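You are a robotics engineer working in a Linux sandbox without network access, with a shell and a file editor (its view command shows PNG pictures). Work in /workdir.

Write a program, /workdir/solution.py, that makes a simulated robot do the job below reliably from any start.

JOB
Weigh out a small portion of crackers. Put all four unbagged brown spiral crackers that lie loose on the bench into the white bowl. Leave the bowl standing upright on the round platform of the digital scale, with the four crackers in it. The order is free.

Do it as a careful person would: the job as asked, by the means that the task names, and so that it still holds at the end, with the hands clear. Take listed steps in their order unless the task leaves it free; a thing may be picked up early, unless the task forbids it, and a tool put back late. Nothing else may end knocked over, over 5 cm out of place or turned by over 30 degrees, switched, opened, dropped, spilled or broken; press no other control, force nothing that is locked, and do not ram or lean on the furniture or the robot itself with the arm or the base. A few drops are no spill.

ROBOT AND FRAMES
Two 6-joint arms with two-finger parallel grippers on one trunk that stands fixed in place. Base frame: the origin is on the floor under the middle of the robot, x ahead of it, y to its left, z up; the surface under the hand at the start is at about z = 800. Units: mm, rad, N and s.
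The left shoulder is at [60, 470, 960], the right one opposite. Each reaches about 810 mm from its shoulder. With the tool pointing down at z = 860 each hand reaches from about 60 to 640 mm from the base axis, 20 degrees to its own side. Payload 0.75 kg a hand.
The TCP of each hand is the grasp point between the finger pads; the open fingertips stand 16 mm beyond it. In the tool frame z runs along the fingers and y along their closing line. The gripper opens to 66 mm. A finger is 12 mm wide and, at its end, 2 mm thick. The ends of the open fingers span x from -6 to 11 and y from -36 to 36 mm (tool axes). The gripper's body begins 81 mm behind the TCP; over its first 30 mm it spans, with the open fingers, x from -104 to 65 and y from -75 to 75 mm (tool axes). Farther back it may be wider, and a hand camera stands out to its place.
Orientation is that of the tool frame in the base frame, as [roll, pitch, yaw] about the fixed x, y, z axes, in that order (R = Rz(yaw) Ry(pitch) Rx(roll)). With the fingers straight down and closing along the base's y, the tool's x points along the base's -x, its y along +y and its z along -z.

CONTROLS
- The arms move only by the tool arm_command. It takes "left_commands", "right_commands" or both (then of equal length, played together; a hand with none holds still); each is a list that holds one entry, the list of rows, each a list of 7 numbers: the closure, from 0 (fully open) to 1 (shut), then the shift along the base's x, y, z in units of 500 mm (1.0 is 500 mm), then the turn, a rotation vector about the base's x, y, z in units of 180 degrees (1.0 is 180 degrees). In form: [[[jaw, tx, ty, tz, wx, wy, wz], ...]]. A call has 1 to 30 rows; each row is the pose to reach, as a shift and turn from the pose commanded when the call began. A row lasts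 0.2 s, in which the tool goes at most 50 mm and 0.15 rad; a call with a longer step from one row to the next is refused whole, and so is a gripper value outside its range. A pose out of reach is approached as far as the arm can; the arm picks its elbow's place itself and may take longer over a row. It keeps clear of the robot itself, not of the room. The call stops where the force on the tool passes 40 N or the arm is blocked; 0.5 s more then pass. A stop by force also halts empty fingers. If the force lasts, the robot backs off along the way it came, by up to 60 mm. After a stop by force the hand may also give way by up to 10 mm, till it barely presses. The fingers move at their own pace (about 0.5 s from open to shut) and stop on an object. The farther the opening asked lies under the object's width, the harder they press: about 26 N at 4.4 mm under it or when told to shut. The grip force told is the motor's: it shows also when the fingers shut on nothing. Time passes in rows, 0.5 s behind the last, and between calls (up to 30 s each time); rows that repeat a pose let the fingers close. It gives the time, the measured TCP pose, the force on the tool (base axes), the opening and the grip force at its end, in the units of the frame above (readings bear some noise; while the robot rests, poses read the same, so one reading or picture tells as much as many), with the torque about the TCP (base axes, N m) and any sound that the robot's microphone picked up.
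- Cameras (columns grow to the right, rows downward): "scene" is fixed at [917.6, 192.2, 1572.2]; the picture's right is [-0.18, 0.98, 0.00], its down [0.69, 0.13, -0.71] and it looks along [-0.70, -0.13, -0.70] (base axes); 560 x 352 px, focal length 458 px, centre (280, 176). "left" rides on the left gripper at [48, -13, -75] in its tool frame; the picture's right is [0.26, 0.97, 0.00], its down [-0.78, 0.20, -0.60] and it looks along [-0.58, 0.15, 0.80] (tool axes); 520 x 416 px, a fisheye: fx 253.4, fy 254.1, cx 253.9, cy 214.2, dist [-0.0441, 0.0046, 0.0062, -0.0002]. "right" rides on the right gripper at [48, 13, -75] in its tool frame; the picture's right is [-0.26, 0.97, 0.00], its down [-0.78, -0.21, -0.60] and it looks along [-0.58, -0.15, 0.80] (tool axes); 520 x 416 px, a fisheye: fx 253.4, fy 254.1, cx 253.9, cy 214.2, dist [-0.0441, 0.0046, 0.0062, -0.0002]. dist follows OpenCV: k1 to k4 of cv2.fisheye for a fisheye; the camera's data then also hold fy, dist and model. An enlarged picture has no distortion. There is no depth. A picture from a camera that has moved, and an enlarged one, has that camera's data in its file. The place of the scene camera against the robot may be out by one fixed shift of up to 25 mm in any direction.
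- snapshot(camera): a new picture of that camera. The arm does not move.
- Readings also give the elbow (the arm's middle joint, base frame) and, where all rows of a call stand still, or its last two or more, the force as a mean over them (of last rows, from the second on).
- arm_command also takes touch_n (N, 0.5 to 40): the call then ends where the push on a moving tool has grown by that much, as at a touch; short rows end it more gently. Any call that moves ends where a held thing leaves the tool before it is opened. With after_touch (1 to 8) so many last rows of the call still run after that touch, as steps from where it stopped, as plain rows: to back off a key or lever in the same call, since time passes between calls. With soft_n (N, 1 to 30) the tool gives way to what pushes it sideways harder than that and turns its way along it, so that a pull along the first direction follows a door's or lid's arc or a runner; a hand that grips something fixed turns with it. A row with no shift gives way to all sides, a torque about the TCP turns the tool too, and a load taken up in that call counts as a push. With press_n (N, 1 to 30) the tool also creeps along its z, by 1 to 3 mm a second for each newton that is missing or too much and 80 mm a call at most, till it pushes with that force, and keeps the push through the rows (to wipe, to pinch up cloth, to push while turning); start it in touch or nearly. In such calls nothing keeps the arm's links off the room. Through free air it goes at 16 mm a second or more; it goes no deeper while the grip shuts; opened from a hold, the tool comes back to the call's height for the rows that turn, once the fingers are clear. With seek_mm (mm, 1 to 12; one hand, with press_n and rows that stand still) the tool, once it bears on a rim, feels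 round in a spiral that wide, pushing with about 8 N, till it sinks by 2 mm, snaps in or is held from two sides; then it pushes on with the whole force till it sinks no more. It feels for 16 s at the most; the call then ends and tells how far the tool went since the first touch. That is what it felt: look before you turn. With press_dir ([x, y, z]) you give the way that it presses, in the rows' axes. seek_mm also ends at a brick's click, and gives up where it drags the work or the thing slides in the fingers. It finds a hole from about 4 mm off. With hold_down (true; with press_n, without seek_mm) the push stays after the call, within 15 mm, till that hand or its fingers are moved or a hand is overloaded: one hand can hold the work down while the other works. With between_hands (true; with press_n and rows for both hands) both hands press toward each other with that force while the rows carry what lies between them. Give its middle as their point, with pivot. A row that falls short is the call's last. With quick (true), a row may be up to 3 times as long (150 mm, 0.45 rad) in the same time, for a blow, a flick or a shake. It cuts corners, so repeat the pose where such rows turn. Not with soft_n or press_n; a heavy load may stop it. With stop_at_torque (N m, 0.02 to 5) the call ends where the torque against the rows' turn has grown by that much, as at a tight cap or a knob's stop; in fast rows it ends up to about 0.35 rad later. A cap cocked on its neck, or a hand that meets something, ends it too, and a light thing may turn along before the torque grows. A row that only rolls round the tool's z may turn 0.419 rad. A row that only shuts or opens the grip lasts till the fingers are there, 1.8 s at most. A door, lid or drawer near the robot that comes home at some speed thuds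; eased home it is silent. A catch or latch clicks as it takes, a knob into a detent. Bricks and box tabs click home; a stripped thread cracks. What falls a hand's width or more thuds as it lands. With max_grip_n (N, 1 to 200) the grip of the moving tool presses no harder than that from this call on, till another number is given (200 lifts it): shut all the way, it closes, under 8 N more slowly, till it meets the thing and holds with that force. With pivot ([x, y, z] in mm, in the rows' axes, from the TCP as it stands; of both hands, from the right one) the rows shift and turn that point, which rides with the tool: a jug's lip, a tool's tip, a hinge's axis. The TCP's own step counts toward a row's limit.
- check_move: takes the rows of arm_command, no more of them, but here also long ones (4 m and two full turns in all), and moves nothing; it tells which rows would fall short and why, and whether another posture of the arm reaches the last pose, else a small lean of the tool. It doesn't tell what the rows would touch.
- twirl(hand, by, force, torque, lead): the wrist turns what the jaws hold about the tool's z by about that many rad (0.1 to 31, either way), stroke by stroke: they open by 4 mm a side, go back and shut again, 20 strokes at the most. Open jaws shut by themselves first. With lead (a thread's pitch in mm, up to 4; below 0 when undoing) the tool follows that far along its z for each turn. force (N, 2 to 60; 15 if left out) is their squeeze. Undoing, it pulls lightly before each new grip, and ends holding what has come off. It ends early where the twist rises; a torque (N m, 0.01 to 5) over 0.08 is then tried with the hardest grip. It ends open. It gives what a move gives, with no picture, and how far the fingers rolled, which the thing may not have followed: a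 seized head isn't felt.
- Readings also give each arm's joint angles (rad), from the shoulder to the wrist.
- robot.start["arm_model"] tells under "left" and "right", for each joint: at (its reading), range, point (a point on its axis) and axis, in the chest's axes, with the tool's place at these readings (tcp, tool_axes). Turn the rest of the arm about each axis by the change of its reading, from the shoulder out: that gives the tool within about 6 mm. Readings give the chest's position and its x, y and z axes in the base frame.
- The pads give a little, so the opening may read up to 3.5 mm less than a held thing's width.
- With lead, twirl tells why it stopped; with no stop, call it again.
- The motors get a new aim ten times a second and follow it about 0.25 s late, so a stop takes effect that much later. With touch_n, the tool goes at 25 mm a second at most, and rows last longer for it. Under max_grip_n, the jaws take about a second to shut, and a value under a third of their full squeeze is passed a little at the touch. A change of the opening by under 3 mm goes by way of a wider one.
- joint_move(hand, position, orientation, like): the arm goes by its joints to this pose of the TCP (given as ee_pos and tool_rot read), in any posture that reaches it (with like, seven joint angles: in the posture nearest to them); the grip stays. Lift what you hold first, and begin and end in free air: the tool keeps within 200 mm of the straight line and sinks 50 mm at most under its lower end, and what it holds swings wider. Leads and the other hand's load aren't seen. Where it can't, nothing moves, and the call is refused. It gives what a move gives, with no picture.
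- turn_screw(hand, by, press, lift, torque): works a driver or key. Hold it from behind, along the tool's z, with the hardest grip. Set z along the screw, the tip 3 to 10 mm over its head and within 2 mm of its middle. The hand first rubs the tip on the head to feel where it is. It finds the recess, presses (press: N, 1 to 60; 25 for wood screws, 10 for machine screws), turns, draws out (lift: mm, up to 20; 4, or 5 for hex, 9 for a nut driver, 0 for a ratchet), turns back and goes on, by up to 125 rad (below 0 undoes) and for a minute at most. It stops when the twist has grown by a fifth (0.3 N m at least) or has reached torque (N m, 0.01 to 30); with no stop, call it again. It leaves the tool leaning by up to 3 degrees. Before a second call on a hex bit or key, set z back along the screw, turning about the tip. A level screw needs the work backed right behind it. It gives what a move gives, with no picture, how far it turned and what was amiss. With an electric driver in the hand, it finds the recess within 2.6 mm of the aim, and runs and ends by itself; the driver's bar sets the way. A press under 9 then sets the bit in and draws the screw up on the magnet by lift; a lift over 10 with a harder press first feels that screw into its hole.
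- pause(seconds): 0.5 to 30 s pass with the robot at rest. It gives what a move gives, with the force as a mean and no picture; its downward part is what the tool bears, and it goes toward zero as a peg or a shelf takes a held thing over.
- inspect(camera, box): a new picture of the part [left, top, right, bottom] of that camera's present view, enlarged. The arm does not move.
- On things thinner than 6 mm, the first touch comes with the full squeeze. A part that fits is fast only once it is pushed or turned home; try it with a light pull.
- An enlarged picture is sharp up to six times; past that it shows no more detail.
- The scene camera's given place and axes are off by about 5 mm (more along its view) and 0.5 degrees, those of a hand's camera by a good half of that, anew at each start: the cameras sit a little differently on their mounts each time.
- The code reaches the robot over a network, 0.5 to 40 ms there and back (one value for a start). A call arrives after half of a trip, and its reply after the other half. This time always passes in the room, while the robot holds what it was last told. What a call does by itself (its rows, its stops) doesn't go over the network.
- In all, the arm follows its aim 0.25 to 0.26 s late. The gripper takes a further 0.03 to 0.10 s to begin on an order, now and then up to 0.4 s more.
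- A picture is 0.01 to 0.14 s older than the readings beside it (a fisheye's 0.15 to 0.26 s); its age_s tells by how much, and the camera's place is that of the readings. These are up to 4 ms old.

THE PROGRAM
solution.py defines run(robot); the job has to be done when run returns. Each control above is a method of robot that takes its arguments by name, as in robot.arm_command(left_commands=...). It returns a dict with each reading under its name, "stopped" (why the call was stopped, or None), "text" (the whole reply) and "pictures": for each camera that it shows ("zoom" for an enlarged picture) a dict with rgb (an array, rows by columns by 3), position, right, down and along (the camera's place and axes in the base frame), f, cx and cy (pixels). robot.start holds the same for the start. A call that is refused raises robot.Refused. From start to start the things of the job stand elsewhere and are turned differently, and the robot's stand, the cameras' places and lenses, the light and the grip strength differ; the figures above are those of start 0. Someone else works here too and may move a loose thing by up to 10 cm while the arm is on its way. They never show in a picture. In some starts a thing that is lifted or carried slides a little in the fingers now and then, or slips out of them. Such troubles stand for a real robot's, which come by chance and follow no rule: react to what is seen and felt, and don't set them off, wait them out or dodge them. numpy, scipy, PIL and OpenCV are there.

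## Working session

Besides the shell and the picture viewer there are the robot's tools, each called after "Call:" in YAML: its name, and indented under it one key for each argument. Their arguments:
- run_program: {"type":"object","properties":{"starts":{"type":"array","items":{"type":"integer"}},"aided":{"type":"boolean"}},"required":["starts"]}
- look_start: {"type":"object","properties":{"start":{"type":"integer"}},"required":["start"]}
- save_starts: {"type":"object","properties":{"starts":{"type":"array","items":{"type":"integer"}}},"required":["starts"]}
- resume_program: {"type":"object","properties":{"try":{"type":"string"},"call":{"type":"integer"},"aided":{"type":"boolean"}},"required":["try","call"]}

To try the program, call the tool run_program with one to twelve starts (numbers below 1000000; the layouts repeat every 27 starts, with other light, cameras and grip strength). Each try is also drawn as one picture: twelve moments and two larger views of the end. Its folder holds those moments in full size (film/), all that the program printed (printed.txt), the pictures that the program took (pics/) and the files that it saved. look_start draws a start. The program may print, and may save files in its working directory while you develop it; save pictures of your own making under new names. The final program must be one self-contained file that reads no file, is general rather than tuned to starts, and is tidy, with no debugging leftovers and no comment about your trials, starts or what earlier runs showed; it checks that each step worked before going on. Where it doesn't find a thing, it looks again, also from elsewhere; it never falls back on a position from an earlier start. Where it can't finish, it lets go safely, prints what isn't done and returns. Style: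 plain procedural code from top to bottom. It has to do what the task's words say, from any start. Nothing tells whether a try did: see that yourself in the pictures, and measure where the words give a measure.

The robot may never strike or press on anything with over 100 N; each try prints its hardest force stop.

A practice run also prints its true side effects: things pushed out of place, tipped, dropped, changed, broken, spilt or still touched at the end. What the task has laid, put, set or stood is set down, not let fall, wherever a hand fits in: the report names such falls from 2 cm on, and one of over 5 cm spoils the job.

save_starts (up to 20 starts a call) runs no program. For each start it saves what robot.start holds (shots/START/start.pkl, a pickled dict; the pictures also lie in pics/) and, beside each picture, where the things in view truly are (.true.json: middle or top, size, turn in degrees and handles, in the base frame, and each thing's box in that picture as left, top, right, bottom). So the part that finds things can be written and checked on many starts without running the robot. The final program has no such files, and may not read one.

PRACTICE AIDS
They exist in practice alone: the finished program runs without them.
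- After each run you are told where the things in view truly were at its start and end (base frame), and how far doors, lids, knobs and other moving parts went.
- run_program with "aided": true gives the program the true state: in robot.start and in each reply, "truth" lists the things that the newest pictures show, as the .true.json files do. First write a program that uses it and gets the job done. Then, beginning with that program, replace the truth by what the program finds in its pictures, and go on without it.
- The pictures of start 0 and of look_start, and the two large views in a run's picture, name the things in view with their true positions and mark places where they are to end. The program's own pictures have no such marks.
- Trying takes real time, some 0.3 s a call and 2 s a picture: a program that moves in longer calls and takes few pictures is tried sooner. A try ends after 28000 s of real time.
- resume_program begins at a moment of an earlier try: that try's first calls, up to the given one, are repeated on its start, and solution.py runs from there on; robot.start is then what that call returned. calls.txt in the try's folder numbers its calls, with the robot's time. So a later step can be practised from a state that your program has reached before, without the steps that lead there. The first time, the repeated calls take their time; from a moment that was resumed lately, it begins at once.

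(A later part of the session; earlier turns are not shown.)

```bash
cd /workdir/dev; cat p5_job.py
```

```text
# ---------------------------------------------------------------- looking

def clear_of_fingers(w, hand, pic):
    """The part of a hand picture that shows the room."""
    clear = np.zeros(pic["rgb"].shape[:2], np.uint8)
    cv2.circle(clear, (int(pic["cx"]), int(pic["cy"])), int(pic["f"]), 1, -1)
    pose = read_pose(w, hand)
    rail = np.array([[x, y, -81] for x in (-30, 25) for y in np.linspace(-75, 75, 9)])
    for part in [finger_points(w["read"][hand + "_finger_gap"], side) for side in (1, -1)] + [rail]:
        outline = project(pic, pose[:3] + rotation(pose).apply(part))
        cv2.fillConvexPoly(clear, cv2.convexHull(outline.astype(np.int32)), 0)
    return cv2.erode(clear, disc(3))


def loose_crackers(w, pic):
    """The crackers in a picture that aren't in the bowl, each at the height of what it lies on."""
    eye, loose = pic["position"], []
    for cracker in find_crackers(pic):
        middle, ground = cracker["middle"], BENCH
        if w["bowl"] is not None:
            if apart(at_level(eye, middle, w["bowl"][2] + BOWL_HEIGHT), w["bowl"]) < BOWL_RADIUS:
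                continue
        if w["platform"] is not None:
            if apart(at_level(eye, middle, PLATFORM_TOP), w["platform"]) < PLATFORM_RADIUS:
                ground = PLATFORM_TOP
            elif beside_scale(w, at_level(eye, middle, SCALE_TOP)) < 0:
                ground = SCALE_TOP
        points = at_level(eye, cracker["points"], ground + CRACKER_HEIGHT / 2)
        loose.append(dict(cracker, points=points, middle=points.mean(0)))
    return loose


def locate_bowl(w, pic, within=135.0):
    """Updates the middle of the bowl's foot, on the bench or on the platform; says whether it was seen."""
    score, rim = find_ring(pic, BOWL_RADIUS, BENCH + BOWL_HEIGHT, w["bowl"], within)
    if w["platform"] is not None:
        score, rim = max((score, rim), find_ring(pic, BOWL_RADIUS, PLATFORM_TOP + BOWL_HEIGHT, w["platform"], 60),
                         key=lambda found: found[0])
    if score > 0.45:
        w["bowl"] = rim - [0, 0, BOWL_HEIGHT]
    return score > 0.45


def locate_scale(w, pic):
    """Updates the platform's middle and the way to the panel, if it has moved or this view is as close as any."""
    bowl = None if w["bowl"] is None else at_level(pic["position"], w["bowl"] + [0, 0, 40], PLATFORM_TOP)
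    score, platform = find_ring(pic, PLATFORM_RADIUS, PLATFORM_TOP, w["platform"], 135.0, bowl)
    red, panel = find_red_key(pic, platform)
    distance = np.linalg.norm(platform - pic["position"])
    if score > 0.5 and red > 0.12 and (w["platform"] is None or apart(platform, w["platform"]) > 25
                                       or distance < 1.15 * w["scale_seen_from"]):
        w.update(platform=platform, panel=panel, scale_seen_from=distance)


def look(w, hand):
    """A new hand picture with the camera's true place."""
    pic = w["robot"].snapshot(camera=hand)["pictures"][hand]
    pic = dict(pic, as_read=pic, tcp=read_pose(w, hand)[:3], clear=clear_of_fingers(w, hand, pic))
    if w["gap"][hand] > 0:
        w["looks"] += 1
        add_view(w, hand, pic)
    return corrected(pic, pose_error(w, hand, True))


def scene(w):
    return w["robot"].snapshot(camera="scene")["pictures"]["scene"]


def note_things(w, pic):
    """Brings the places of the bowl, the scale and the loose crackers up to date from a view from above."""
    locate_bowl(w, pic)
    locate_scale(w, pic)
    fresh = loose_crackers(w, pic)
    w["loose"] = fresh + [old for old in w["loose"] if nearest_cracker(fresh, old["middle"], 45) is None
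                          and not shows_bare(w, pic, old["middle"])]
    return fresh


def nearest_cracker(crackers, place, within):
    close = [cracker for cracker in crackers if apart(cracker["middle"], place) < within]
    return min(close, key=lambda cracker: apart(cracker["middle"], place), default=None)


def shows_bare(w, pic, place):
    """Whether the picture shows that no cracker lies at this place."""
    colours, seen, _ = top_view(pic, place[2], 3.0, (place[:2] - 24, place[:2] + 24))
    hidden = w["bowl"] is not None and apart(
        at_level(pic["position"], place, w["bowl"][2] + BOWL_HEIGHT), w["bowl"]) < BOWL_RADIUS + 20
    return seen.all() and not hidden and np.mean(colours[..., 1] < 0.45) < 0.1


def look_at(w, hand, point, distance):
    """Points the fingers at a place from that far and takes a picture; after a setback, from another side."""
    ahead = bearing(hand, point)
    yaws, leans, towards = combinations(ahead + np.arange(-1.5, 1.6, 0.5), np.arange(0, 0.95, 0.1),
                                        ahead + np.arange(-3, 4) * np.pi / 3)
    poses = backed(tip_poses(point, yaws, leans, towards), distance)
    costs = pose_costs(w, hand, poses, [0], OPEN + 20) + 8 * leans ** 2
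    costs += (yaws - ahead - (0, 1, -1)[w["setbacks"] % 3]) ** 2
    if not np.isfinite(costs.min()):
        raise RuntimeError(f"the {hand} hand can't get a view of {np.round(point)}")
    park(w, OTHER[hand])
    travel(w, hand, poses[costs.argmin()])
    return look(w, hand)


def survey(w, wide):
    """Looks over the bench afresh with the scene camera, then with each hand from several high places."""
    stations = [(260, 170, 0.0), (400, 190, -0.5), (390, 370, 0.0)]
    if wide:
        stations += [(330, 590, 0.5), (480, 400, -1.2), (330, 100, -1.8), (200, 60, -0.6)]
        for hand in SIDE:
            park(w, hand)
    pics = [scene(w)]
    w.update(loose=[], bowl=None)
    note_things(w, pics[0])
    for hand in SIDE:
        rise(w, hand, HIGH - 5, 32.0)
        for x, y, yaw in stations:
            travel(w, hand, np.array([x, y * SIDE[hand], HIGH, 0, 0, yaw * SIDE[hand]]))
            pics.append(look(w, hand))
        park(w, hand)
        pics.append(look(w, hand))
    pics = [corrected(pic, w["errors"][pic["view"]]) if "view" in pic else pic for pic in pics]
    for pic in pics[1:]:
        note_things(w, pic)
    w["jar"] = find_jar(pics)


# ---------------------------------------------------------------- the crackers

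def plan_grasp(w, hand, cracker):
    """The cheapest pose across the cracker's narrow side with both fingertips level: cost, pose and lean."""
    middle = cracker["middle"]
    yaws, leans = combinations(bearing(hand, middle) + np.arange(-2.2, 2.25, 0.1), np.arange(-0.72, 0.73, 0.08))
    across = (cracker["points"] - middle) @ direction(yaws + np.pi / 2).T
    along = (cracker["points"] - middle) @ direction(yaws).T
    strip = np.where(abs(along) < 10, across, 0)
    widths = np.ptp(across, axis=0)
    points = middle + direction(yaws + np.pi / 2) * ((strip.max(0) + strip.min(0)) / 2)[:, None]
    points += direction(yaws) * np.clip(15 * leans, -4, 4)[:, None]
    points[:, 2] = middle[2] - CRACKER_HEIGHT / 2 + 6 * abs(np.sin(leans))
    poses = tip_poses(points, yaws, leans, yaws)
    others = [other["middle"] for other in w["loose"] if 35 < apart(other["middle"], middle) < 120]
    costs = pose_costs(w, hand, poses, [1, 40, 80], OPEN, crackers=others)
    costs += (widths - widths.min()) / 3 + np.maximum(np.ptp(strip, axis=0) - 52, 0) + 14 * leans ** 2
    for place, yaw in w["missed"]:
        costs += 5 * (apart(place, middle) < 30) * (abs(np.sin(yaws - yaw)) < 0.3)
    return costs.min(), poses[costs.argmin()], leans[costs.argmin()]


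def plan_release(w, hand, held_lean, gap):
    """The cheapest pose that holds a cracker just over those in the bowl: cost, pose and the way in from the rim."""
    ahead = bearing(hand, w["bowl"])
    yaws, leans, aside = combinations(ahead + np.arange(-2.0, 2.1, 0.25), np.arange(-0.64, 0.65, 0.08), [0, 6, 12])
    points = w["bowl"] + direction(yaws) * (aside * np.sign(leans))[:, None]
    pile = BOWL_FLOOR + 6 + 4.5 * min(w["in_bowl"], CRACKERS - 1)
    points[:, 2] += pile + 25 * abs(np.sin(leans - held_lean))
    poses = tip_poses(points, yaws, leans, yaws)
    costs = pose_costs(w, hand, poses, [0, 30, 60, 90], gap + 10, bowl="hollow")
    costs += 12 * (leans - held_lean) ** 2 + 4 * leans ** 2 + aside / 8 + 0.3 * abs(yaws - w["aim"][hand][5])
    return costs.min(), poses[costs.argmin()], (BOWL_HEIGHT + 20 - pile) / np.cos(leans[costs.argmin()])


def hand_for_cracker(w, cracker):
    """The cost of bringing this cracker to the bowl, and the hand that does it best."""
    options = []
    for hand in SIDE:
        cost, _, lean = plan_grasp(w, hand, cracker)
        options.append((cost + plan_release(w, hand, lean, 45)[0] + apart(cracker["middle"], w["bowl"]) / 100, hand))
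    return min(options)


def forget_cracker(w, place):
    w["loose"] = [other for other in w["loose"] if apart(other["middle"], place) > 20]


def check_cracker_held(w, hand):
    if w["read"][hand + "_finger_gap"] < 20:
        raise RuntimeError("the cracker isn't held across its width")


def pick_cracker(w, hand, place):
    """Takes up the cracker near this place; returns the lean at which the hand holds it level."""
    forget_cracker(w, place)
    cracker = nearest_cracker(note_things(w, look_at(w, hand, place, 160)), place, 40)
    if cracker is None:
        raise RuntimeError("the cracker isn't where it was last seen")
    cost, grasp, lean = plan_grasp(w, hand, cracker)
    if not np.isfinite(cost):
        raise RuntimeError(f"the {hand} hand has no room at the cracker")
    travel(w, hand, backed(grasp, 80))
    place = cracker["middle"]
    for back in (55, 25):
        home_in(w, hand, backed(grasp, back))
        pic = look(w, hand)
        seen = nearest_cracker(loose_crackers(w, pic), place, 40) or {"middle": place}
        if apart(seen["middle"], place) > 14 or shows_bare(w, pic, place):
            raise RuntimeError("the cracker isn't under the hand")
        grasp, place = shifted(grasp, seen["middle"] - place), seen["middle"]
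    w["missed"].append((place, grasp[5]))
    if not touch_down(w, hand, grasp):
        raise RuntimeError("the fingers didn't meet the bench")
    touch = true_pose(w, hand)
    w["holding"] = ("cracker", touch)
    set_gap(w, hand, 0, max_grip_n=LIGHT_GRIP)
    check_cracker_held(w, hand)
    forget_cracker(w, cracker["middle"])
    rise(w, hand, touch[2] + 22, 10.0)
    check_cracker_held(w, hand)
    w["missed"].pop()
    return lean


def carry_cracker(w, hand, goal):
    """Keeps the cracker close over the bench as far as the way is free, then lifts it to the goal."""
    here = true_pose(w, hand)
    way = np.linspace(here, np.r_[goal[:2], here[2], goal[3:]], 40)
    gaps = room(w, hand, way, 45)
    free = np.logical_and.accumulate(gaps > np.minimum(np.maximum.accumulate(gaps) - 2, 40))
    if apart(way[free][-1], here) > 15:
        home_in(w, hand, way[free][-1], 22.0)
    up = raised(hand, way[free][-1], goal[2])
    way = np.vstack([np.linspace(way[free][-1], up, 10), np.linspace(up, goal, 20)])
    gaps = room(w, hand, way, 45)
    if gaps.min() < min(gaps[0], gaps[-1], 10) - 2:
        move(w, hand, backed(way[0], 80), 14.0)
        travel(w, hand, backed(goal, 30), 22.0)
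    rise(w, hand, goal[2], 18.0)
    home_in(w, hand, goal, 22.0)
    check_cracker_held(w, hand)


def brown_in_bowl(w, pic):
    """The area of cracker that shows on the bowl's floor."""
    colours, seen, places = top_view(pic, w["bowl"][2] + 12, 2.0, (w["bowl"][:2] - 60, w["bowl"][:2] + 60))
    red, _, blue = np.moveaxis(cv2.blur(colours, (5, 5)), 2, 0)
    return 4 * np.sum(seen & (apart(places, w["bowl"]) < 58) & (blue < 0.45) & (red > 1.15 * blue))


def check_bowl(w, hand):
    """Looks into the bowl and round it, and corrects the count of crackers in it."""
    pic = look_at(w, hand, w["bowl"], 180)
    if not locate_bowl(w, pic):
        w["bowl"] = None
        raise RuntimeError("the bowl isn't where it was last seen")
    note_things(w, pic)
    w["in_bowl"] = min(w["in_bowl"], max(CRACKERS - len(w["loose"]), 0)) if brown_in_bowl(w, pic) > 400 else 0


def lay_in_bowl(w, hand, held_lean):
    gap = w["read"][hand + "_finger_gap"]
    for _ in range(4):
        planned = w["bowl"]
        cost, release, way_in = plan_release(w, hand, held_lean, gap)
        if not np.isfinite(cost):
            raise RuntimeError(f"the {hand} hand can't reach into the bowl")
        carry_cracker(w, hand, backed(release, way_in))
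        if not locate_bowl(w, look(w, hand), 110) and not locate_bowl(w, look_at(w, hand, planned, 130)):
            locate_bowl(w, scene(w))
        elif apart(w["bowl"], planned) < 15:
            break
    else:
        raise RuntimeError("the bowl isn't under the hand")
    release = shifted(release, w["bowl"] - planned)
    for back in (way_in - 20, 16, 0):
        home_in(w, hand, backed(release, back), 9.0)
    check_cracker_held(w, hand)
    let_go(w, hand, 10)
    w["in_bowl"] += 1
    check_bowl(w, hand)


def let_go(w, hand, wider):
    """Opens the fingers by so much, draws them back and opens them fully."""
    set_gap(w, hand, w["read"][hand + "_finger_gap"] + wider)
    w["holding"] = None
    move(w, hand, backed(true_pose(w, hand), 100), 12.0)
    set_gap(w, hand, OPEN)


# ---------------------------------------------------------------- the bowl

def rim_poses(foot, sides, flips):
    """Poses that pinch the bowl's wall at these bearings from its middle, the fingers along the wall."""
    points = foot + direction(sides) * (np.interp(PINCH_HEIGHT, *BOWL_WALL) - 1) + [0, 0, PINCH_HEIGHT]
    return tip_poses(points, sides + flips, np.full(len(sides), WALL_SLOPE), sides + np.pi)


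def plan_carry(w, hand, goal):
    """The cheapest way to take the bowl by its rim and stand it at the goal: cost and the two poses."""
    turns, flips = combinations(np.arange(-1.8, 1.9, 0.2), [-np.pi / 2, -1.5 * np.pi])
    takes, leaves = (rim_poses(foot, bearing(hand, foot) + np.pi + turns, flips) for foot in (w["bowl"], goal))
    first, last = (pose_costs(w, hand, poses, [0, 40, 80], RIM_GAP, bowl="held")
                   + np.where(reachable(hand, shifted(poses, [0, 0, 60])), turns ** 2, np.inf)
                   for poses in (takes, leaves))
    costs = np.where(flips[:, None] == flips, first[:, None] + last + (takes[:, 5:] - leaves[:, 5]) ** 2, np.inf)
    take, leave = np.unravel_index(costs.argmin(), costs.shape)
    return costs.min(), takes[take], leaves[leave]


def hand_for_bowl(w, goal):
    """The cost of carrying the bowl to the goal, and the hand that does it best."""
    return min((plan_carry(w, hand, goal)[0], hand) for hand in SIDE)


def take_bowl(w, hand, goal):
    """Pinches the bowl's wall; returns the pose that will stand the bowl's middle at the goal."""
    check_bowl(w, hand)
    planned = w["bowl"]
    cost, take, leave = plan_carry(w, hand, goal)
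    if not np.isfinite(cost):
        raise RuntimeError(f"the {hand} hand can't carry the bowl there")
    travel(w, hand, backed(take, 100))
    home_in(w, hand, backed(take, 70))
    if not locate_bowl(w, look(w, hand), 110) or apart(w["bowl"], planned) > 15:
        raise RuntimeError("the bowl isn't under the hand")
    take = shifted(take, w["bowl"] - planned)
    w["gap"][hand] = RIM_GAP
    for back in (40, 14, 0):
        home_in(w, hand, backed(take, back), 9.0)
    w["holding"] = ("bowl", take)
    set_gap(w, hand, 0, max_grip_n=LIGHT_GRIP)
    if not 0.8 < set_gap(w, hand, 0, max_grip_n=FULL_GRIP) < 9:
        raise RuntimeError("the bowl's wall isn't between the fingers")
    score, rim = find_ring(look(w, hand), BOWL_RADIUS, w["bowl"][2] + BOWL_HEIGHT, w["bowl"], 18)
    if score > 0.22:
        w["bowl"] = rim - [0, 0, BOWL_HEIGHT]
    take = true_pose(w, hand)
    turn = Rotation.from_rotvec([0, 0, leave[5] - take[5]])
    return as_pose(hand, goal + turn.apply(take[:3] - w["bowl"]), turn * rotation(take))


def set_down(w, hand, pose, level):
    """Carries what the hand holds at this level to a pose, and lets go once it is borne there."""
    rise(w, hand, level, 10.0)
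    home_in(w, hand, raised(hand, pose, level), 18.0)
    if not touch_down(w, hand, pose):
        raise RuntimeError("nothing bears what was to be set down")
    let_go(w, hand, 22)


def stand_on_scale(w, hand):
    note_things(w, look_at(w, hand, w["platform"], 150))
    planned = w["platform"]
    leave = take_bowl(w, hand, planned)
    set_down(w, hand, shifted(leave, w["platform"] - planned), leave[2] + 20)
    w["bowl"] = w["platform"]
    check_bowl(w, hand)


def bowl_on_scale(w):
    return w["bowl"] is not None and w["bowl"][2] > BENCH + 1


def shift_bowl(w, cost_of):
    """Moves the bowl to a free place on the bench if that makes the next step much easier; says whether it did."""
    present = cost_of(w)
    if present < 12:
        return False
    nearest = min([w["bowl"][0], w["platform"][0] - 110] + [cracker["middle"][0] + 40 for cracker in w["loose"]])
    options = []
    for x, y in zip(*combinations(nearest + np.arange(0, 81, 40), np.arange(-160, 161, 40))):
        spot = np.array([x, y, BENCH])
        if beside_scale(w, spot) > BOWL_RADIUS + 20 and nearest_cracker(w["loose"], spot, 115) is None:
            cost, hand = hand_for_bowl(w, spot)
            options.append((cost + cost_of(dict(w, bowl=spot)) + apart(spot, w["bowl"]) / 100, hand, x, y))
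    if not options or not min(options)[0] + 4 < present:
        return False
    _, hand, x, y = min(options)
    spot = np.array([x, y, BENCH])
    leave = take_bowl(w, hand, spot)
    past_scale = beside_scale(w, np.linspace(w["bowl"], spot, 20)).min() < BOWL_RADIUS + 10
    set_down(w, hand, leave, leave[2] + 22 + past_scale * (PLATFORM_TOP - BENCH))
    w["bowl"] = spot
    check_bowl(w, hand)
    return True


# ---------------------------------------------------------------- the job

def recover(w):
    """Puts back what is still held, frees the hand and looks at where things have got to."""
    hand = w["active"]
    here = true_pose(w, hand)
    thing, taken_at = w["holding"] or (None, None)
    if thing and w["read"][hand + "_finger_gap"] > 0.8 and w["read"][hand + "_finger_force"] > 2:
        level = here[2]
        if thing == "cracker" and apart(here, taken_at) > 20:
            level = max(level, w["bowl"][2] + BOWL_HEIGHT + TIP + 25)
        set_down(w, hand, taken_at, level)
        here = taken_at
    elif thing or here[2] < BENCH + 130:
        let_go(w, hand, 22)
    if w["bowl"] is None or w["platform"] is None:
        return
    known = len(w["loose"])
    note_things(w, look_at(w, hand, np.r_[here[:2], BENCH], 200))
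    if thing == "cracker" and len(w["loose"]) <= known and apart(here, w["bowl"]) < BOWL_RADIUS + 30:
        w["in_bowl"] += 1
    if thing == "bowl":
        w["bowl"] = None


def next_step(w):
    """Does what comes next; returns False when nothing is left to do."""
    unseen = w["bowl"] is None or w["platform"] is None
    if unseen or not w["loose"] and w["in_bowl"] < CRACKERS and w["surveys"] < 3:
        w["surveys"] += 1
        survey(w, wide=w["surveys"] > 1)
        return w["surveys"] < 6
    for cracker in sorted(w["loose"], key=lambda cracker: apart(cracker["middle"], w["bowl"])):
        cost, hand = hand_for_cracker(w, cracker)
        if not bowl_on_scale(w) and hand_for_cracker(dict(w, bowl=w["platform"]), cracker)[0] < min(cost - 0.5, 12):
            continue
        if shift_bowl(w, lambda world: hand_for_cracker(world, cracker)[0]):
            return True
        if np.isfinite(cost):
            lay_in_bowl(w, hand, pick_cracker(w, hand, cracker["middle"]))
            return True
    if bowl_on_scale(w) and apart(w["bowl"], w["platform"]) < CENTRED:
        return False
    if not shift_bowl(w, lambda world: hand_for_bowl(world, w["platform"])[0]):
        stand_on_scale(w, hand_for_bowl(w, w["platform"])[1])
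    return True


def attempt(action, w, *arguments):
    """Runs an action; a setback is printed and gives None."""
    try:
        return action(w, *arguments)
    except (RuntimeError, w["robot"].Refused) as setback:
        print("Setback:", setback)
        w["setbacks"] += 1


def run(robot):
    w = {"robot": robot, "read": robot.start, "gap": {hand: OPEN for hand in SIDE}, "active": "left",
         "holding": None, "looks": 0, "views": [], "features": [], "marks": [], "errors": np.zeros((0, 6)),
         "bowl": None, "platform": None, "jar": None, "loose": [], "in_bowl": 0,
         "missed": [], "setbacks": 0, "surveys": 0}
    w["aim"] = {hand: read_pose(w, hand) for hand in SIDE}
    for _ in range(30):
        more = attempt(next_step, w)
        if more is False:
            break
        if more is None:
            attempt(recover, w)
        if w["holding"]:
            attempt(recover, w)
        if w["holding"]:
            attempt(let_go, w, w["active"], 22)
    for hand in SIDE:
        attempt(park, w, hand)
    if w["in_bowl"] < CRACKERS:
        print(f"Not done: only {w['in_bowl']} of the {CRACKERS} crackers are known to be in the bowl.")
    if not bowl_on_scale(w):
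        print("Not done: the bowl isn't seen standing on the scale's platform.")
    elif w["in_bowl"] == CRACKERS:
        print("Done: the bowl stands on the scale with the four crackers in it.")
```

```bash
cd /workdir/dev; cat p9_dev.py; cat rep.py; cat p.sh; cat sb.sh; cat pic.py; cat t_fp.py; ls ../runs; nproc
```

```text
# ======== DEV ========
import pickle, time, traceback
np.set_printoptions(suppress=True, linewidth=220, precision=1)
_LOG = []; _W = {}
def _fmt(p): return f"{np.round(p[:3],1)} {np.round(np.degrees(p[3:]),1)}"
class _Rob:
    def __init__(s, r): s._r = r; s.start = r.start; s.Refused = r.Refused; s.n = 0; _LOG.append(('start', {}, r.start))
    def __getattr__(s, k):
        def f(**a):
            s.n += 1
            r = getattr(s._r, k)(**a); _LOG.append((k, a, r))
            if r.get('truth') and k == 'snapshot':
                t = [(x['name'][:6], [int(v) for v in x['centre']], x['tilt']) for x in r['truth'] if x['name'] in ('spiral cracker', 'weighing bowl')]
                new = [x for x in t if x not in _W.setdefault('t', [])]
                if new: print('      TRUTH', new); _W['t'] += new
            return r
        return f
def _wrap(name, post):
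    g = globals(); f = g.get(name)
    if f is None: return
    def h(*a, **k):
        if post is None: print(f"[{a[0]['robot'].n} t={a[0]['read']['time_s']}] {name}", *[np.round(x, 2) if isinstance(x, (np.ndarray, float)) else x for x in a[1:] if not isinstance(x, dict)])
        r = f(*a, **k)
        if post: post(r, *a, **k)
        return r
    g[name] = h
def _send(r, w, hand, poses, **k):
    R = w['read']; print(f"    .{w['robot'].n} {hand[0]} true {_fmt(true_pose(w,hand))} lag {_fmt(read_pose(w,hand)-w['aim'][hand])} F {np.array(R.get(hand+'_mean force',R[hand+'_wrist_force']))} gap {R[hand+'_finger_gap']} {R[hand+'_finger_force']}", *[l for l in R['text'].split('\n') if 'sound' in l or 'heard' in l])
def _look(r, w, hand):
    e = pose_error(w, hand, True); n = len(w['views']) - 1
    print(f"  [{w['robot'].n}] look {hand} err {np.degrees(e[:3])} {e[3:]} links {sum(f[1]==n for f in w['features'])} {sum(f[1]==n for f in w['marks'])}")
_wrap('send', _send); _wrap('look', _look)
_wrap('find_ring', lambda r, pic, rad, *a, **k: print(f"      ring {rad} {r[0]:.2f} {r[1]}") if r[0] > .3 and not pic.get('quiet') else 0)
_wrap('note_things', lambda r, w, pic: print('   things bowl', w['bowl'], 'plat', w['platform'], 'loose', *[c['middle'] for c in w['loose']], [len(c['points']) for c in r]))
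_wrap('find_jar', lambda r, p: print('   jar', r))
_wrap('brown_in_bowl', lambda r, *a: print('   brown', r))
_wrap('nearest_cracker', lambda r, c, p, within: print('   cracker', r and (r['middle'], len(r['points']))) if within == 40 else 0)
import sys
def _top(): return not sys._getframe(3).f_code.co_name.startswith(('hand_for', '<genexpr'))
_wrap('plan_grasp', lambda r, *a: print('   grasp', _fmt(r[1]), round(r[0], 1)) if _top() else 0)
_wrap('plan_release', lambda r, *a: print('   release', a[1], _fmt(r[1]), round(r[0], 1)) if _top() else 0)
_wrap('plan_carry', lambda r, *a: print('   carry', a[1], _fmt(r[1]), _fmt(r[2]), round(r[0], 1)) if _top() else 0)
_wrap('hand_for_cracker', lambda r, w, c: print('   option', c['middle'], w['bowl'], round(r[0], 1), r[1]))
for _n in ('survey', 'pick_cracker', 'lay_in_bowl', 'take_bowl', 'set_down', 'touch_down', 'let_go', 'recover', 'check_bowl'): _wrap(_n, None)
_run = run
def run(robot):
    t = time.process_time()
    try: _run(_Rob(robot))
    except Exception: traceback.print_exc(file=__import__('sys').stdout); print('CRASH')
    finally: pickle.dump(_LOG, open('log.pkl', 'wb'))
    print('cpu', round(time.process_time() - t)); print(' ' * 3000)
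import sys,re,pickle,numpy as np,glob
np.set_printoptions(suppress=True,precision=1)
runs=sorted(sum([glob.glob(f'/workdir/runs/{a}*') for a in sys.argv[1:]],[]),key=lambda r:(r.split('_')[0],int(r.split('start')[-1])))
for r in runs:
    L=pickle.load(open(r+'/log.pkl','rb')); txt=open(r+'/printed.txt').read()
    g=[]
    for i,(k,a,R) in enumerate(L):
        if 'max_grip_n' in a:
            h='left' if 'left_commands' in a else 'right'
            g.append(f"{i}{h[0]}:{R[h+'_finger_gap']}/{R[h+'_finger_force']:.0f}")
    print(r.split('/')[-1],len(L),' '.join(g))
    last=''
    for l in txt.split('\n'):
        m=re.match(r' *[.\[](\d+)',l)
        if m: last=m[1]
        if re.match('Setback|CRASH|Not done|Done|Trace|\w+Error',l) or 'heard' in l: print('    ',last,l.strip()[:110] if 'heard' not in l else l[l.index('heard'):])
p () 
{ 
    echo "== $1";
    awk -v a=$2 -v b=$3 '{ if (match($0,/^ *[.\[][0-9]+/)) { s=substr($0,RSTART,RLENGTH); gsub(/[^0-9]/,"",s); n=s+0 } if (n>=a && n<=b && $0 !~ /ring/) print }' $1/printed.txt | cut -c1-165
}
# setbacks with context: sb.sh N runs...
n=$1; shift
for r in "$@"; do echo "=== $r"; grep -B$n -E 'Setback|CRASH|Not done|Done' /workdir/runs/$r/printed.txt | cut -c1-170; done
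import sys,pickle,cv2
sys.path.insert(0,'/workdir/dev')
from mont import mont
# pic.py COLS run:call ...
ims=[];names=[];cache={}
for a in sys.argv[2:]:
    if ':' in a: r,a=a.split(':')
    if r not in cache: cache[r]=pickle.load(open(f'/workdir/runs/{r}/log.pkl','rb'))
    P=cache[r][int(a)][2]['pictures']; ims.append(list(P.values())[0]['rgb'][...,::-1].copy()); names.append(f'{r}:{a}')
cv2.imwrite('/tmp/m.png',mont(ims,int(sys.argv[1]),names=names))
from ds import *
import cv2
from mont import mont
from multiprocessing import Pool
def crop(pic,p):
    c,s,_=C.top_view(pic,802.5,0.8,(p[:2]-60,p[:2]+60)); return np.clip(c*200*(0.6+0.4*s[...,None]),0,255).astype(np.uint8)[...,::-1].copy()
def f(r):
    fp=[];fn=[];tp=[]
    for n,hand,pic,T,read in looks(r):
        if T is None: continue
        eye=pic['position']
        cr=[np.array(t['centre']) for t in T if t['name']=='spiral cracker']
        bowl=[np.array(t['centre']) for t in T if t['name']=='weighing bowl']
        F=C.find_crackers(pic); name=r.split('/')[-1].replace('start','')+':'+str(n)
        for c in F:
            d=np.linalg.norm(c['middle']-eye)
            if all(C.apart(C.at_level(eye,t,802.5),c['middle'])>40 for t in cr): fp.append((name+' '+str(c['middle'][:2].astype(int)),crop(pic,c['middle']),c.get('dbg'),d))
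            else: tp.append((name,c.get('dbg'),d))
        for t in cr:
            if t[2]<805 and t[2]>790 and (hand=='scene' or C.apart(t,eye)<0.7*(eye[2]-800)) and all(C.apart(t,c['middle'])>40 for c in F) and C.top_view(pic,802.5,2.,(t[:2]-30,t[:2]+30))[1].all(): fn.append((name,crop(pic,t)))
    return fp,fn,tp
if __name__=='__main__':
    R=Pool(2).map(f,runs(sys.argv[1:])); fp,fn,tp=(sum([r[k] for r in R],[]) for k in range(3))
    print('fp',len(fp),'fn',len(fn),'tp',len(tp)); pickle.dump((fp,fn,tp),open('/tmp/fp.pkl','wb'))
    print([x[0] for x in fp][:60])
    A=fp[:40]+fn[:20]
    if A: cv2.imwrite('/tmp/m.png',mont([x[1] for x in A],10,(150,150),[x[0].split(' ')[0]+('' if ' ' in x[0] else ' FN') for x in A]))
003_start0
004_start0
004_start1
004_start12
004_start2
005_start0
006_start0
007_start0
008_start0
009_start0
010_start0
010_start1
010_start2
010_start3
011_start0
011_start2
011_start4
011_start5
011_start6
011_start7
2
```

```bash
cd /workdir/dev; python3 rep.py 011
```

```text
011_start0 204 34r:44.7/3 67r:39.4/7 97r:44.9/5 125r:44.9/6 151l:3.7/9 152l:3.7/9 187l:40.5/7
     102 Setback: stopped in row 5 (right hand): the held thing left the tool; the commanded pose is now the measured o
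     203 Done: the bowl stands on the scale with the four crackers in it.
011_start2 242 32r:50.9/5 55r:56.3/2 78r:35.2/8 97r:34.2/6 128r:39.2/5 159r:41.3/6 186l:2.9/9 187l:2.7/9 227l:39.7/6
     34 Setback: the cracker isn't held across its width
     57 Setback: the cracker isn't held across its width
     79 Setback: stopped in row 3 (right hand): the held thing left the tool; the commanded pose is now the measured o
     241 Done: the bowl stands on the scale with the four crackers in it.
011_start4 468 37r:58.6/6 64r:41.3/8 97r:39.4/5 127r:35.4/7 173l:5.1/8 174l:4.6/33 224l:38.9/5 246l:0.0/26 267l:40.5/6 390l:8.4/6 444l:2.7/8 445l:1.9/33
     41 Setback: the cracker isn't held across its width
     145 Setback: the cracker isn't where it was last seen
     150 Setback: the cracker isn't where it was last seen
     154 Setback: the cracker isn't where it was last seen
     158 Setback: the cracker isn't where it was last seen
     226 Setback: the cracker isn't held across its width
     246 Setback: the cracker isn't held across its width
     284 Setback: the cracker isn't where it was last seen
     289 Setback: the cracker isn't where it was last seen
     327 Setback: the cracker isn't where it was last seen
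     331 Setback: the cracker isn't where it was last seen
     390 Setback: the cracker isn't held across its width
     417 Setback: the cracker isn't where it was last seen
     421 Setback: the cracker isn't where it was last seen
     426 Setback: the cracker isn't where it was last seen
     430 Setback: the cracker isn't where it was last seen
     467 Not done: only 1 of the 4 crackers are known to be in the bowl.
011_start5 288 34r:38.2/7 65r:41.4/5 98r:45.0/5 135l:2.5/7 136l:1.8/33 185l:38.9/5 207l:35.3/4
     116 Setback: the cracker isn't where it was last seen
     120 Setback: the cracker isn't where it was last seen
     187 Setback: the cracker isn't held across its width
     287 Not done: only 2 of the 4 crackers are known to be in the bowl.
011_start6 397 34r:35.5/4 70r:0.0/2 92l:0.0/18 115r:40.8/5 143l:3.8/7 144l:3.4/24 194l:35.3/5 220l:40.6/6 286l:4.3/8 287l:3.8/24 363l:4.3/6 364l:4.3/6
     70 Setback: the cracker isn't held across its width
     92 Setback: the cracker isn't held across its width
     237 Setback: the cracker isn't where it was last seen
     241 Setback: the cracker isn't where it was last seen
     311 Setback: the cracker isn't where it was last seen
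     316 Setback: the cracker isn't where it was last seen
     396 Not done: only 2 of the 4 crackers are known to be in the bowl.
011_start7 376 34r:42.3/8 63r:34.8/8 93r:41.7/6 157l:13.8/4 208l:16.8/4 246l:3.0/13 247l:3.0/12 289l:40.5/9
     111 Setback: the cracker isn't where it was last seen
     115 Setback: the left hand has no room at the cracker
     120 Setback: the left hand has no room at the cracker
     124 Setback: the cracker isn't where it was last seen
     128 Setback: the cracker isn't where it was last seen
     133 Setback: the left hand has no room at the cracker
     137 Setback: the left hand has no room at the cracker
     157 heard: thud
     157 Setback: the cracker isn't held across its width
     183 Setback: the cracker isn't where it was last seen
     187 Setback: the cracker isn't where it was last seen
     208 Setback: the cracker isn't held across its width
     233 Setback: the cracker isn't where it was last seen
     306 Setback: the cracker isn't where it was last seen
     375 Not done: only 2 of the 4 crackers are known to be in the bowl./workdir/dev/rep.py:16: SyntaxWarning: invalid escape sequence '\w'
  if re.match('Setback|CRASH|Not done|Done|Trace|\w+Error',l) or 'heard' in l: print('    ',last,l.strip()[:110] if 'heard' not in l else l[l.index('heard'):])
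```

View /workdir/start0/pics/000_scene.png

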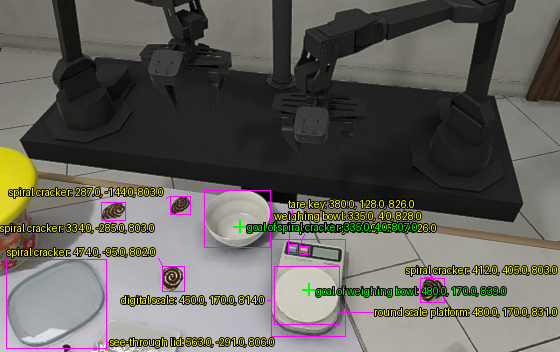

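```bash
cd /workdir/runs; . ../dev/p.sh; p 011_start2 14 35; p 011_start2 40 58
```

```text
== 011_start2
    .14 r true [ 392.  -370.8 1062.5] [-0.1  1.3  0.5] lag [ 2.4  0.8 -2.2] [0.4 1.3 0.2] F [14.7  5.9  5.6] gap 65.9 0.1
  [15] look right err [-2.6 -2.4  1.3] [ 4.6 -2.6  2.4] links 56 1
    .16 r true [ 251.5 -423.4 1082.2] [ 0.8  0.6 10.8] lag [1.3 0.  3.4] [ 0.9  0.3 -0.3] F [8.6 3.4 5.1] gap 65.9 0.1
  [17] look right err [-2.9 -4.4  2. ] [10.5 -7.5 -0.2] links 100 5
   things bowl [319.4   1.4 800. ] plat [484.1 165.3 836. ] loose [ 305.9 -171.2  802.5] [ 313.5 -278.2  802.5] [465.2 331.9 802.5] [495.3 -98.8 802.5] [1406]
   things bowl [319.2   0.9 800. ] plat [482.8 165.6 836. ] loose [ 305.7 -170.6  802.5] [ 319.  -263.6  802.5] [467.5 341.7 802.5] [495.3 -98.8 802.5] [1381, 1562, 
   things bowl [319.2   0.9 800. ] plat [483.4 165.7 836. ] loose [467.5 341.6 802.5] [ 305.7 -170.6  802.5] [ 319.  -263.6  802.5] [495.3 -98.8 802.5] [1574]
   things bowl [319.2   0.9 800. ] plat [483.4 165.7 836. ] loose [467.2 341.7 802.5] [ 305.7 -170.6  802.5] [ 319.  -263.6  802.5] [495.3 -98.8 802.5] [1495]
   things bowl [320.8  -1.9 800. ] plat [483.4 165.7 836. ] loose [ 307.  -171.6  802.5] [ 320.8 -263.3  802.5] [496.  -85.1 802.5] [467.2 341.7 802.5] [1473, 1677, 
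   things bowl [320.1  -0.4 800. ] plat [483.4 165.7 836. ] loose [ 306.4 -171.5  802.5] [497.2 -84.7 802.5] [ 320.8 -263.3  802.5] [467.2 341.7 802.5] [1517, 1612]
   things bowl [320.1  -0.4 800. ] plat [483.4 165.7 836. ] loose [ 320.4 -263.3  802.5] [ 306.4 -171.5  802.5] [497.2 -84.7 802.5] [467.2 341.7 802.5] [1745]
   things bowl [320.1  -0.4 800. ] plat [483.4 165.7 836. ] loose [ 306.1 -171.4  802.5] [ 320.6 -263.4  802.5] [497.2 -84.7 802.5] [467.2 341.7 802.5] [1478, 1677]
   jar [ 470.6 -475.6  972. ]
   option [ 306.1 -171.4  802.5] [320.1  -0.4 800. ] 3.1 right
   option [ 306.1 -171.4  802.5] [483.4 165.7 836. ] 11.2 left
   option [ 306.1 -171.4  802.5] [320.1  -0.4 800. ] 3.1 right
[17 t=16.3] pick_cracker right [ 306.1 -171.3  802.5]
    .18 r true [ 296.8 -165.2  981.1] [ 3.2  0.3 51.2] lag [-2.8 -5.6  1.9] [ 0.2  1.  -0.5] F [ -7.7 -10.6  -2.5] gap 65.9 0.0
  [19] look right err [ 0.9 -5.7  2.5] [3.5 5.1 1.5] links 143 6
   things bowl [323.6   1.2 800. ] plat [483.4 165.7 836. ] loose [ 309.4 -170.2  802.5] [ 322.6 -262.4  802.5] [501.  -84.  802.5] [467.2 341.7 802.5] [1531, 1774, 
   cracker (array([ 309.4, -170.2,  802.5]), 1531)
   grasp [ 309.  -170.6  816. ] [ -0.   -0.  130.5] 0.7
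    .20 r true [ 308.4 -171.   902.2] [ -0.6   1.7 131.1] lag [-1.2 -1.4  6.8] [-0.2  1.5 -0.2] F [1.6 1.3 5.5] gap 65.9 0.0
    .21 r true [ 309.6 -170.6  871.5] [  0.2  -0.  131. ] lag [-0.3 -2.3  6.7] [-0.3  1.3  0. ] F [1.7 2.4 5.9] gap 65.9 0.1
  [22] look right err [ 0.8 -4.9  4. ] [4.3 9.9 1.6] links 40 4
   cracker (array([ 309.6, -170.6,  802.5]), 1563)
    .23 r true [ 308.1 -168.9  840.4] [  0.1   0.1 131. ] lag [-1.2 -0.9  6.1] [-0.3  1.2  0.3] F [2.  1.5 6. ] gap 65.9 0.0
  [24] look right err [ 0.8 -4.5  3.9] [ 3.7 10.   1. ] links 122 5
   cracker (array([ 309.7, -171.1,  802.5]), 1577)
[24 t=30.4] touch_down right [ 309.3 -171.4  816.    -0.    -0.     2.3]
    .25 r true [ 309.1 -171.9  830.7] [ -0.1   0.3 130.4] lag [-1.4 -1.4  6.8] [-0.4  1.5  0.2] F [0.  0.3 6. ] gap 65.9 0.0
    .26 r true [ 309.9 -171.5  822.9] [  0.2   0.1 130.5] lag [-0.6 -1.7  6.5] [-0.3  1.5  0.2] F [2.6 2.2 6. ] gap 65.9 0.1
    .27 r true [ 309.8 -171.4  821.9] [  0.2   0.  130.5] lag [-0.7 -1.6  7. ] [-0.2  1.5  0.2] F [1.7 1.1 5.5] gap 65.9 0.0
    .28 r true [ 310.  -171.2  819.9] [  0.2   0.  130.5] lag [-0.5 -1.5  6.5] [-0.2  1.5  0.2] F [1.9 1.8 5.8] gap 65.9 0.0
    .29 r true [ 310.1 -171.3  819.2] [  0.2   0.  130.5] lag [-0.4 -1.6  7.3] [-0.2  1.5  0.2] F [0.9 1.1 9.4] gap 65.9 0.1
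    .30 r true [ 310.2 -171.3  819.2] [  0.2   0.  130.5] lag [-0.3 -1.6  8.8] [-0.2  1.5  0.2] F [ 0.9 -1.1 14.2] gap 65.9 0.0
    .31 r true [ 310.1 -171.4  819.2] [  0.2   0.  130.5] lag [-0.4 -1.7  6.5] [-0.2  1.5  0.2] F [ 4.   3.  11.7] gap 65.9 0.1
    .32 r true [ 306.9 -174.   818.6] [ -0.4   0.3 130.4] lag [-3.7 -4.2  6. ] [-0.9  1.8  0.1] F [-1.7 -2.8 12. ] gap 50.9 4.6
    .33 r true [ 304.5 -177.4  826. ] [ -1.6   1.4 130.3] lag [-6.5 -7.2 -8.8] [-2.   3.   0.1] F [-1.4 -0.9 -9.6] gap 34.7 0.0
    .34 r true [ 307.  -173.7  840.8] [ -0.3   0.2 130.3] lag [-6.2 -6.9 -9.4] [-1.9  2.9 -0. ] F [ 1.5  1.2 -8.9] gap 16.6 0.1
Setback: the cracker isn't held across its width
[34 t=47.9] recover
[34 t=47.9] let_go right 22
    .35 r true [ 307.1 -173.6  841.3] [ -0.3   0.2 130.2] lag [-6.2 -6.8 -8.9] [-1.9  2.9 -0. ] F [ 0.6  0.6 -9. ] gap 38.7 0.0
== 011_start2
    .40 r true [ 309.1 -175.2  985.5] [ -0.1   1.2 107.4] lag [ 0.5 -1.8  6.8] [-0.1  1.1 -0.2] F [1.5 1.3 5.6] gap 65.8 0.1
  [41] look right err [ 0.5 -5.7  2.6] [7.9 6.9 0. ] links 189 9
   things bowl [326.2  -2.3 800. ] plat [483.4 165.7 836. ] loose [ 309.5 -173.5  802.5] [502.6 -85.5 802.5] [ 324.5 -263.9  802.5] [467.2 341.7 802.5] [1509, 1627]
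   cracker (array([ 309.5, -173.5,  802.5]), 1509)
   grasp [ 309.  -174.3  816. ] [  0.    0.  -30.3] 1.0
    .42 r true [ 306.  -177.3  913.8] [ 0.9 -0.2 -9.8] lag [-1.  -1.7  6.9] [ 0.6 -0.5  0.1] F [0.9 0.5 6. ] gap 65.8 0.1
    .43 r true [ 306.9 -176.1  902.4] [  0.8  -0.4 -28.7] lag [-0.1 -1.1  6.8] [ 0.4 -0.8  0.3] F [1.1 0.2 5.6] gap 65.8 0.1
    .44 r true [ 308.9 -174.7  872.2] [  0.   -0.1 -30.3] lag [ 0.1 -1.9  7.9] [ 0.3 -1.  -0. ] F [2.9 1.7 5.4] gap 65.8 0.0
  [45] look right err [ 0.7 -5.8  4. ] [2.8 7.6 1.9] links 119 6
   cracker (array([ 309.8, -173.7,  802.5]), 1578)
    .46 r true [ 307.5 -174.   840. ] [  0.1   0.1 -30.3] lag [-1.5 -1.8  6.9] [ 0.3 -1.  -0.3] F [0.6 2.2 5.7] gap 65.8 0.0
  [47] look right err [ 0.6 -6.1  4.5] [2.3 7.7 3. ] links 142 7
   cracker (array([ 310.5, -174.5,  802.5]), 1675)
[47 t=67.8] touch_down right [ 310.1 -175.3  816.     0.     0.    -0.5]
    .48 r true [ 309.9 -175.9  829.1] [ -0.2   0.3 -29.8] lag [-1.6 -2.4  6.2] [ 0.2 -0.7  0.1] F [-1.4 -0.6  4.8] gap 65.8 0.0
    .49 r true [ 310.8 -175.1  824.4] [ -0.    0.1 -30.2] lag [-0.8 -2.4  7.4] [ 0.1 -0.6  0.1] F [1.7 0.  6.4] gap 65.8 0.1
    .50 r true [ 310.5 -174.1  822.4] [  0.1  -0.  -30. ] lag [-1.  -1.5  6.9] [ 0.2 -0.8  0.3] F [2.8 1.4 6.2] gap 65.8 0.1
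    .51 r true [ 310.3 -174.5  820.9] [ -0.   0. -30.] lag [-1.2 -1.9  6.9] [ 0.1 -0.7  0.3] F [ 0.9 -0.2  5.4] gap 65.8 0.1
    .52 r true [ 310.6 -173.9  819.9] [  0.1  -0.  -30.1] lag [-0.9 -1.4  7.4] [ 0.2 -0.8  0.1] F [ 1.7 -0.3  8.8] gap 65.4 0.1
    .53 r true [ 310.8 -173.9  819.9] [  0.1  -0.2 -30.1] lag [-0.7 -1.4  8.8] [ 0.2 -0.9  0.1] F [ 3.2  0.6 14.1] gap 65.1 0.0
    .54 r true [ 310.7 -173.8  819.9] [  0.1  -0.2 -30.1] lag [-0.8 -1.3  6.9] [ 0.2 -0.9  0.1] F [-2.  -3.4  9.5] gap 65.1 0.1
    .55 r true [ 310.6 -173.9  819.9] [  0.1  -0.2 -30.1] lag [-0.9 -1.4  6.9] [ 0.2 -1.   0.2] F [ 1.7  0.1 11.4] gap 56.3 2.4
    .56 r true [ 305.6 -179.7  825.2] [ -1.6   1.4 -30.5] lag [-6.4 -6.6 -9.2] [-1.4  0.7 -0. ] F [-0.7  0.4 -9.6] gap 37.4 0.1
    .57 r true [ 311.1 -173.4  843. ] [  0.2  -0.2 -30.4] lag [-5.6 -6.3 -8.5] [-1.3  0.7 -0.2] F [ 2.6  2.7 -6.7] gap 19.4 0.0
Setback: the cracker isn't held across its width
[57 t=84.9] recover
[57 t=84.9] let_go right 22
    .58 r true [ 311.4 -173.2  843.4] [  0.3  -0.3 -30.4] lag [-5.3 -6.1 -8.1] [-1.3  0.7 -0.2] F [ 1.1  1.9 -7.6] gap 41.4 0.1
```

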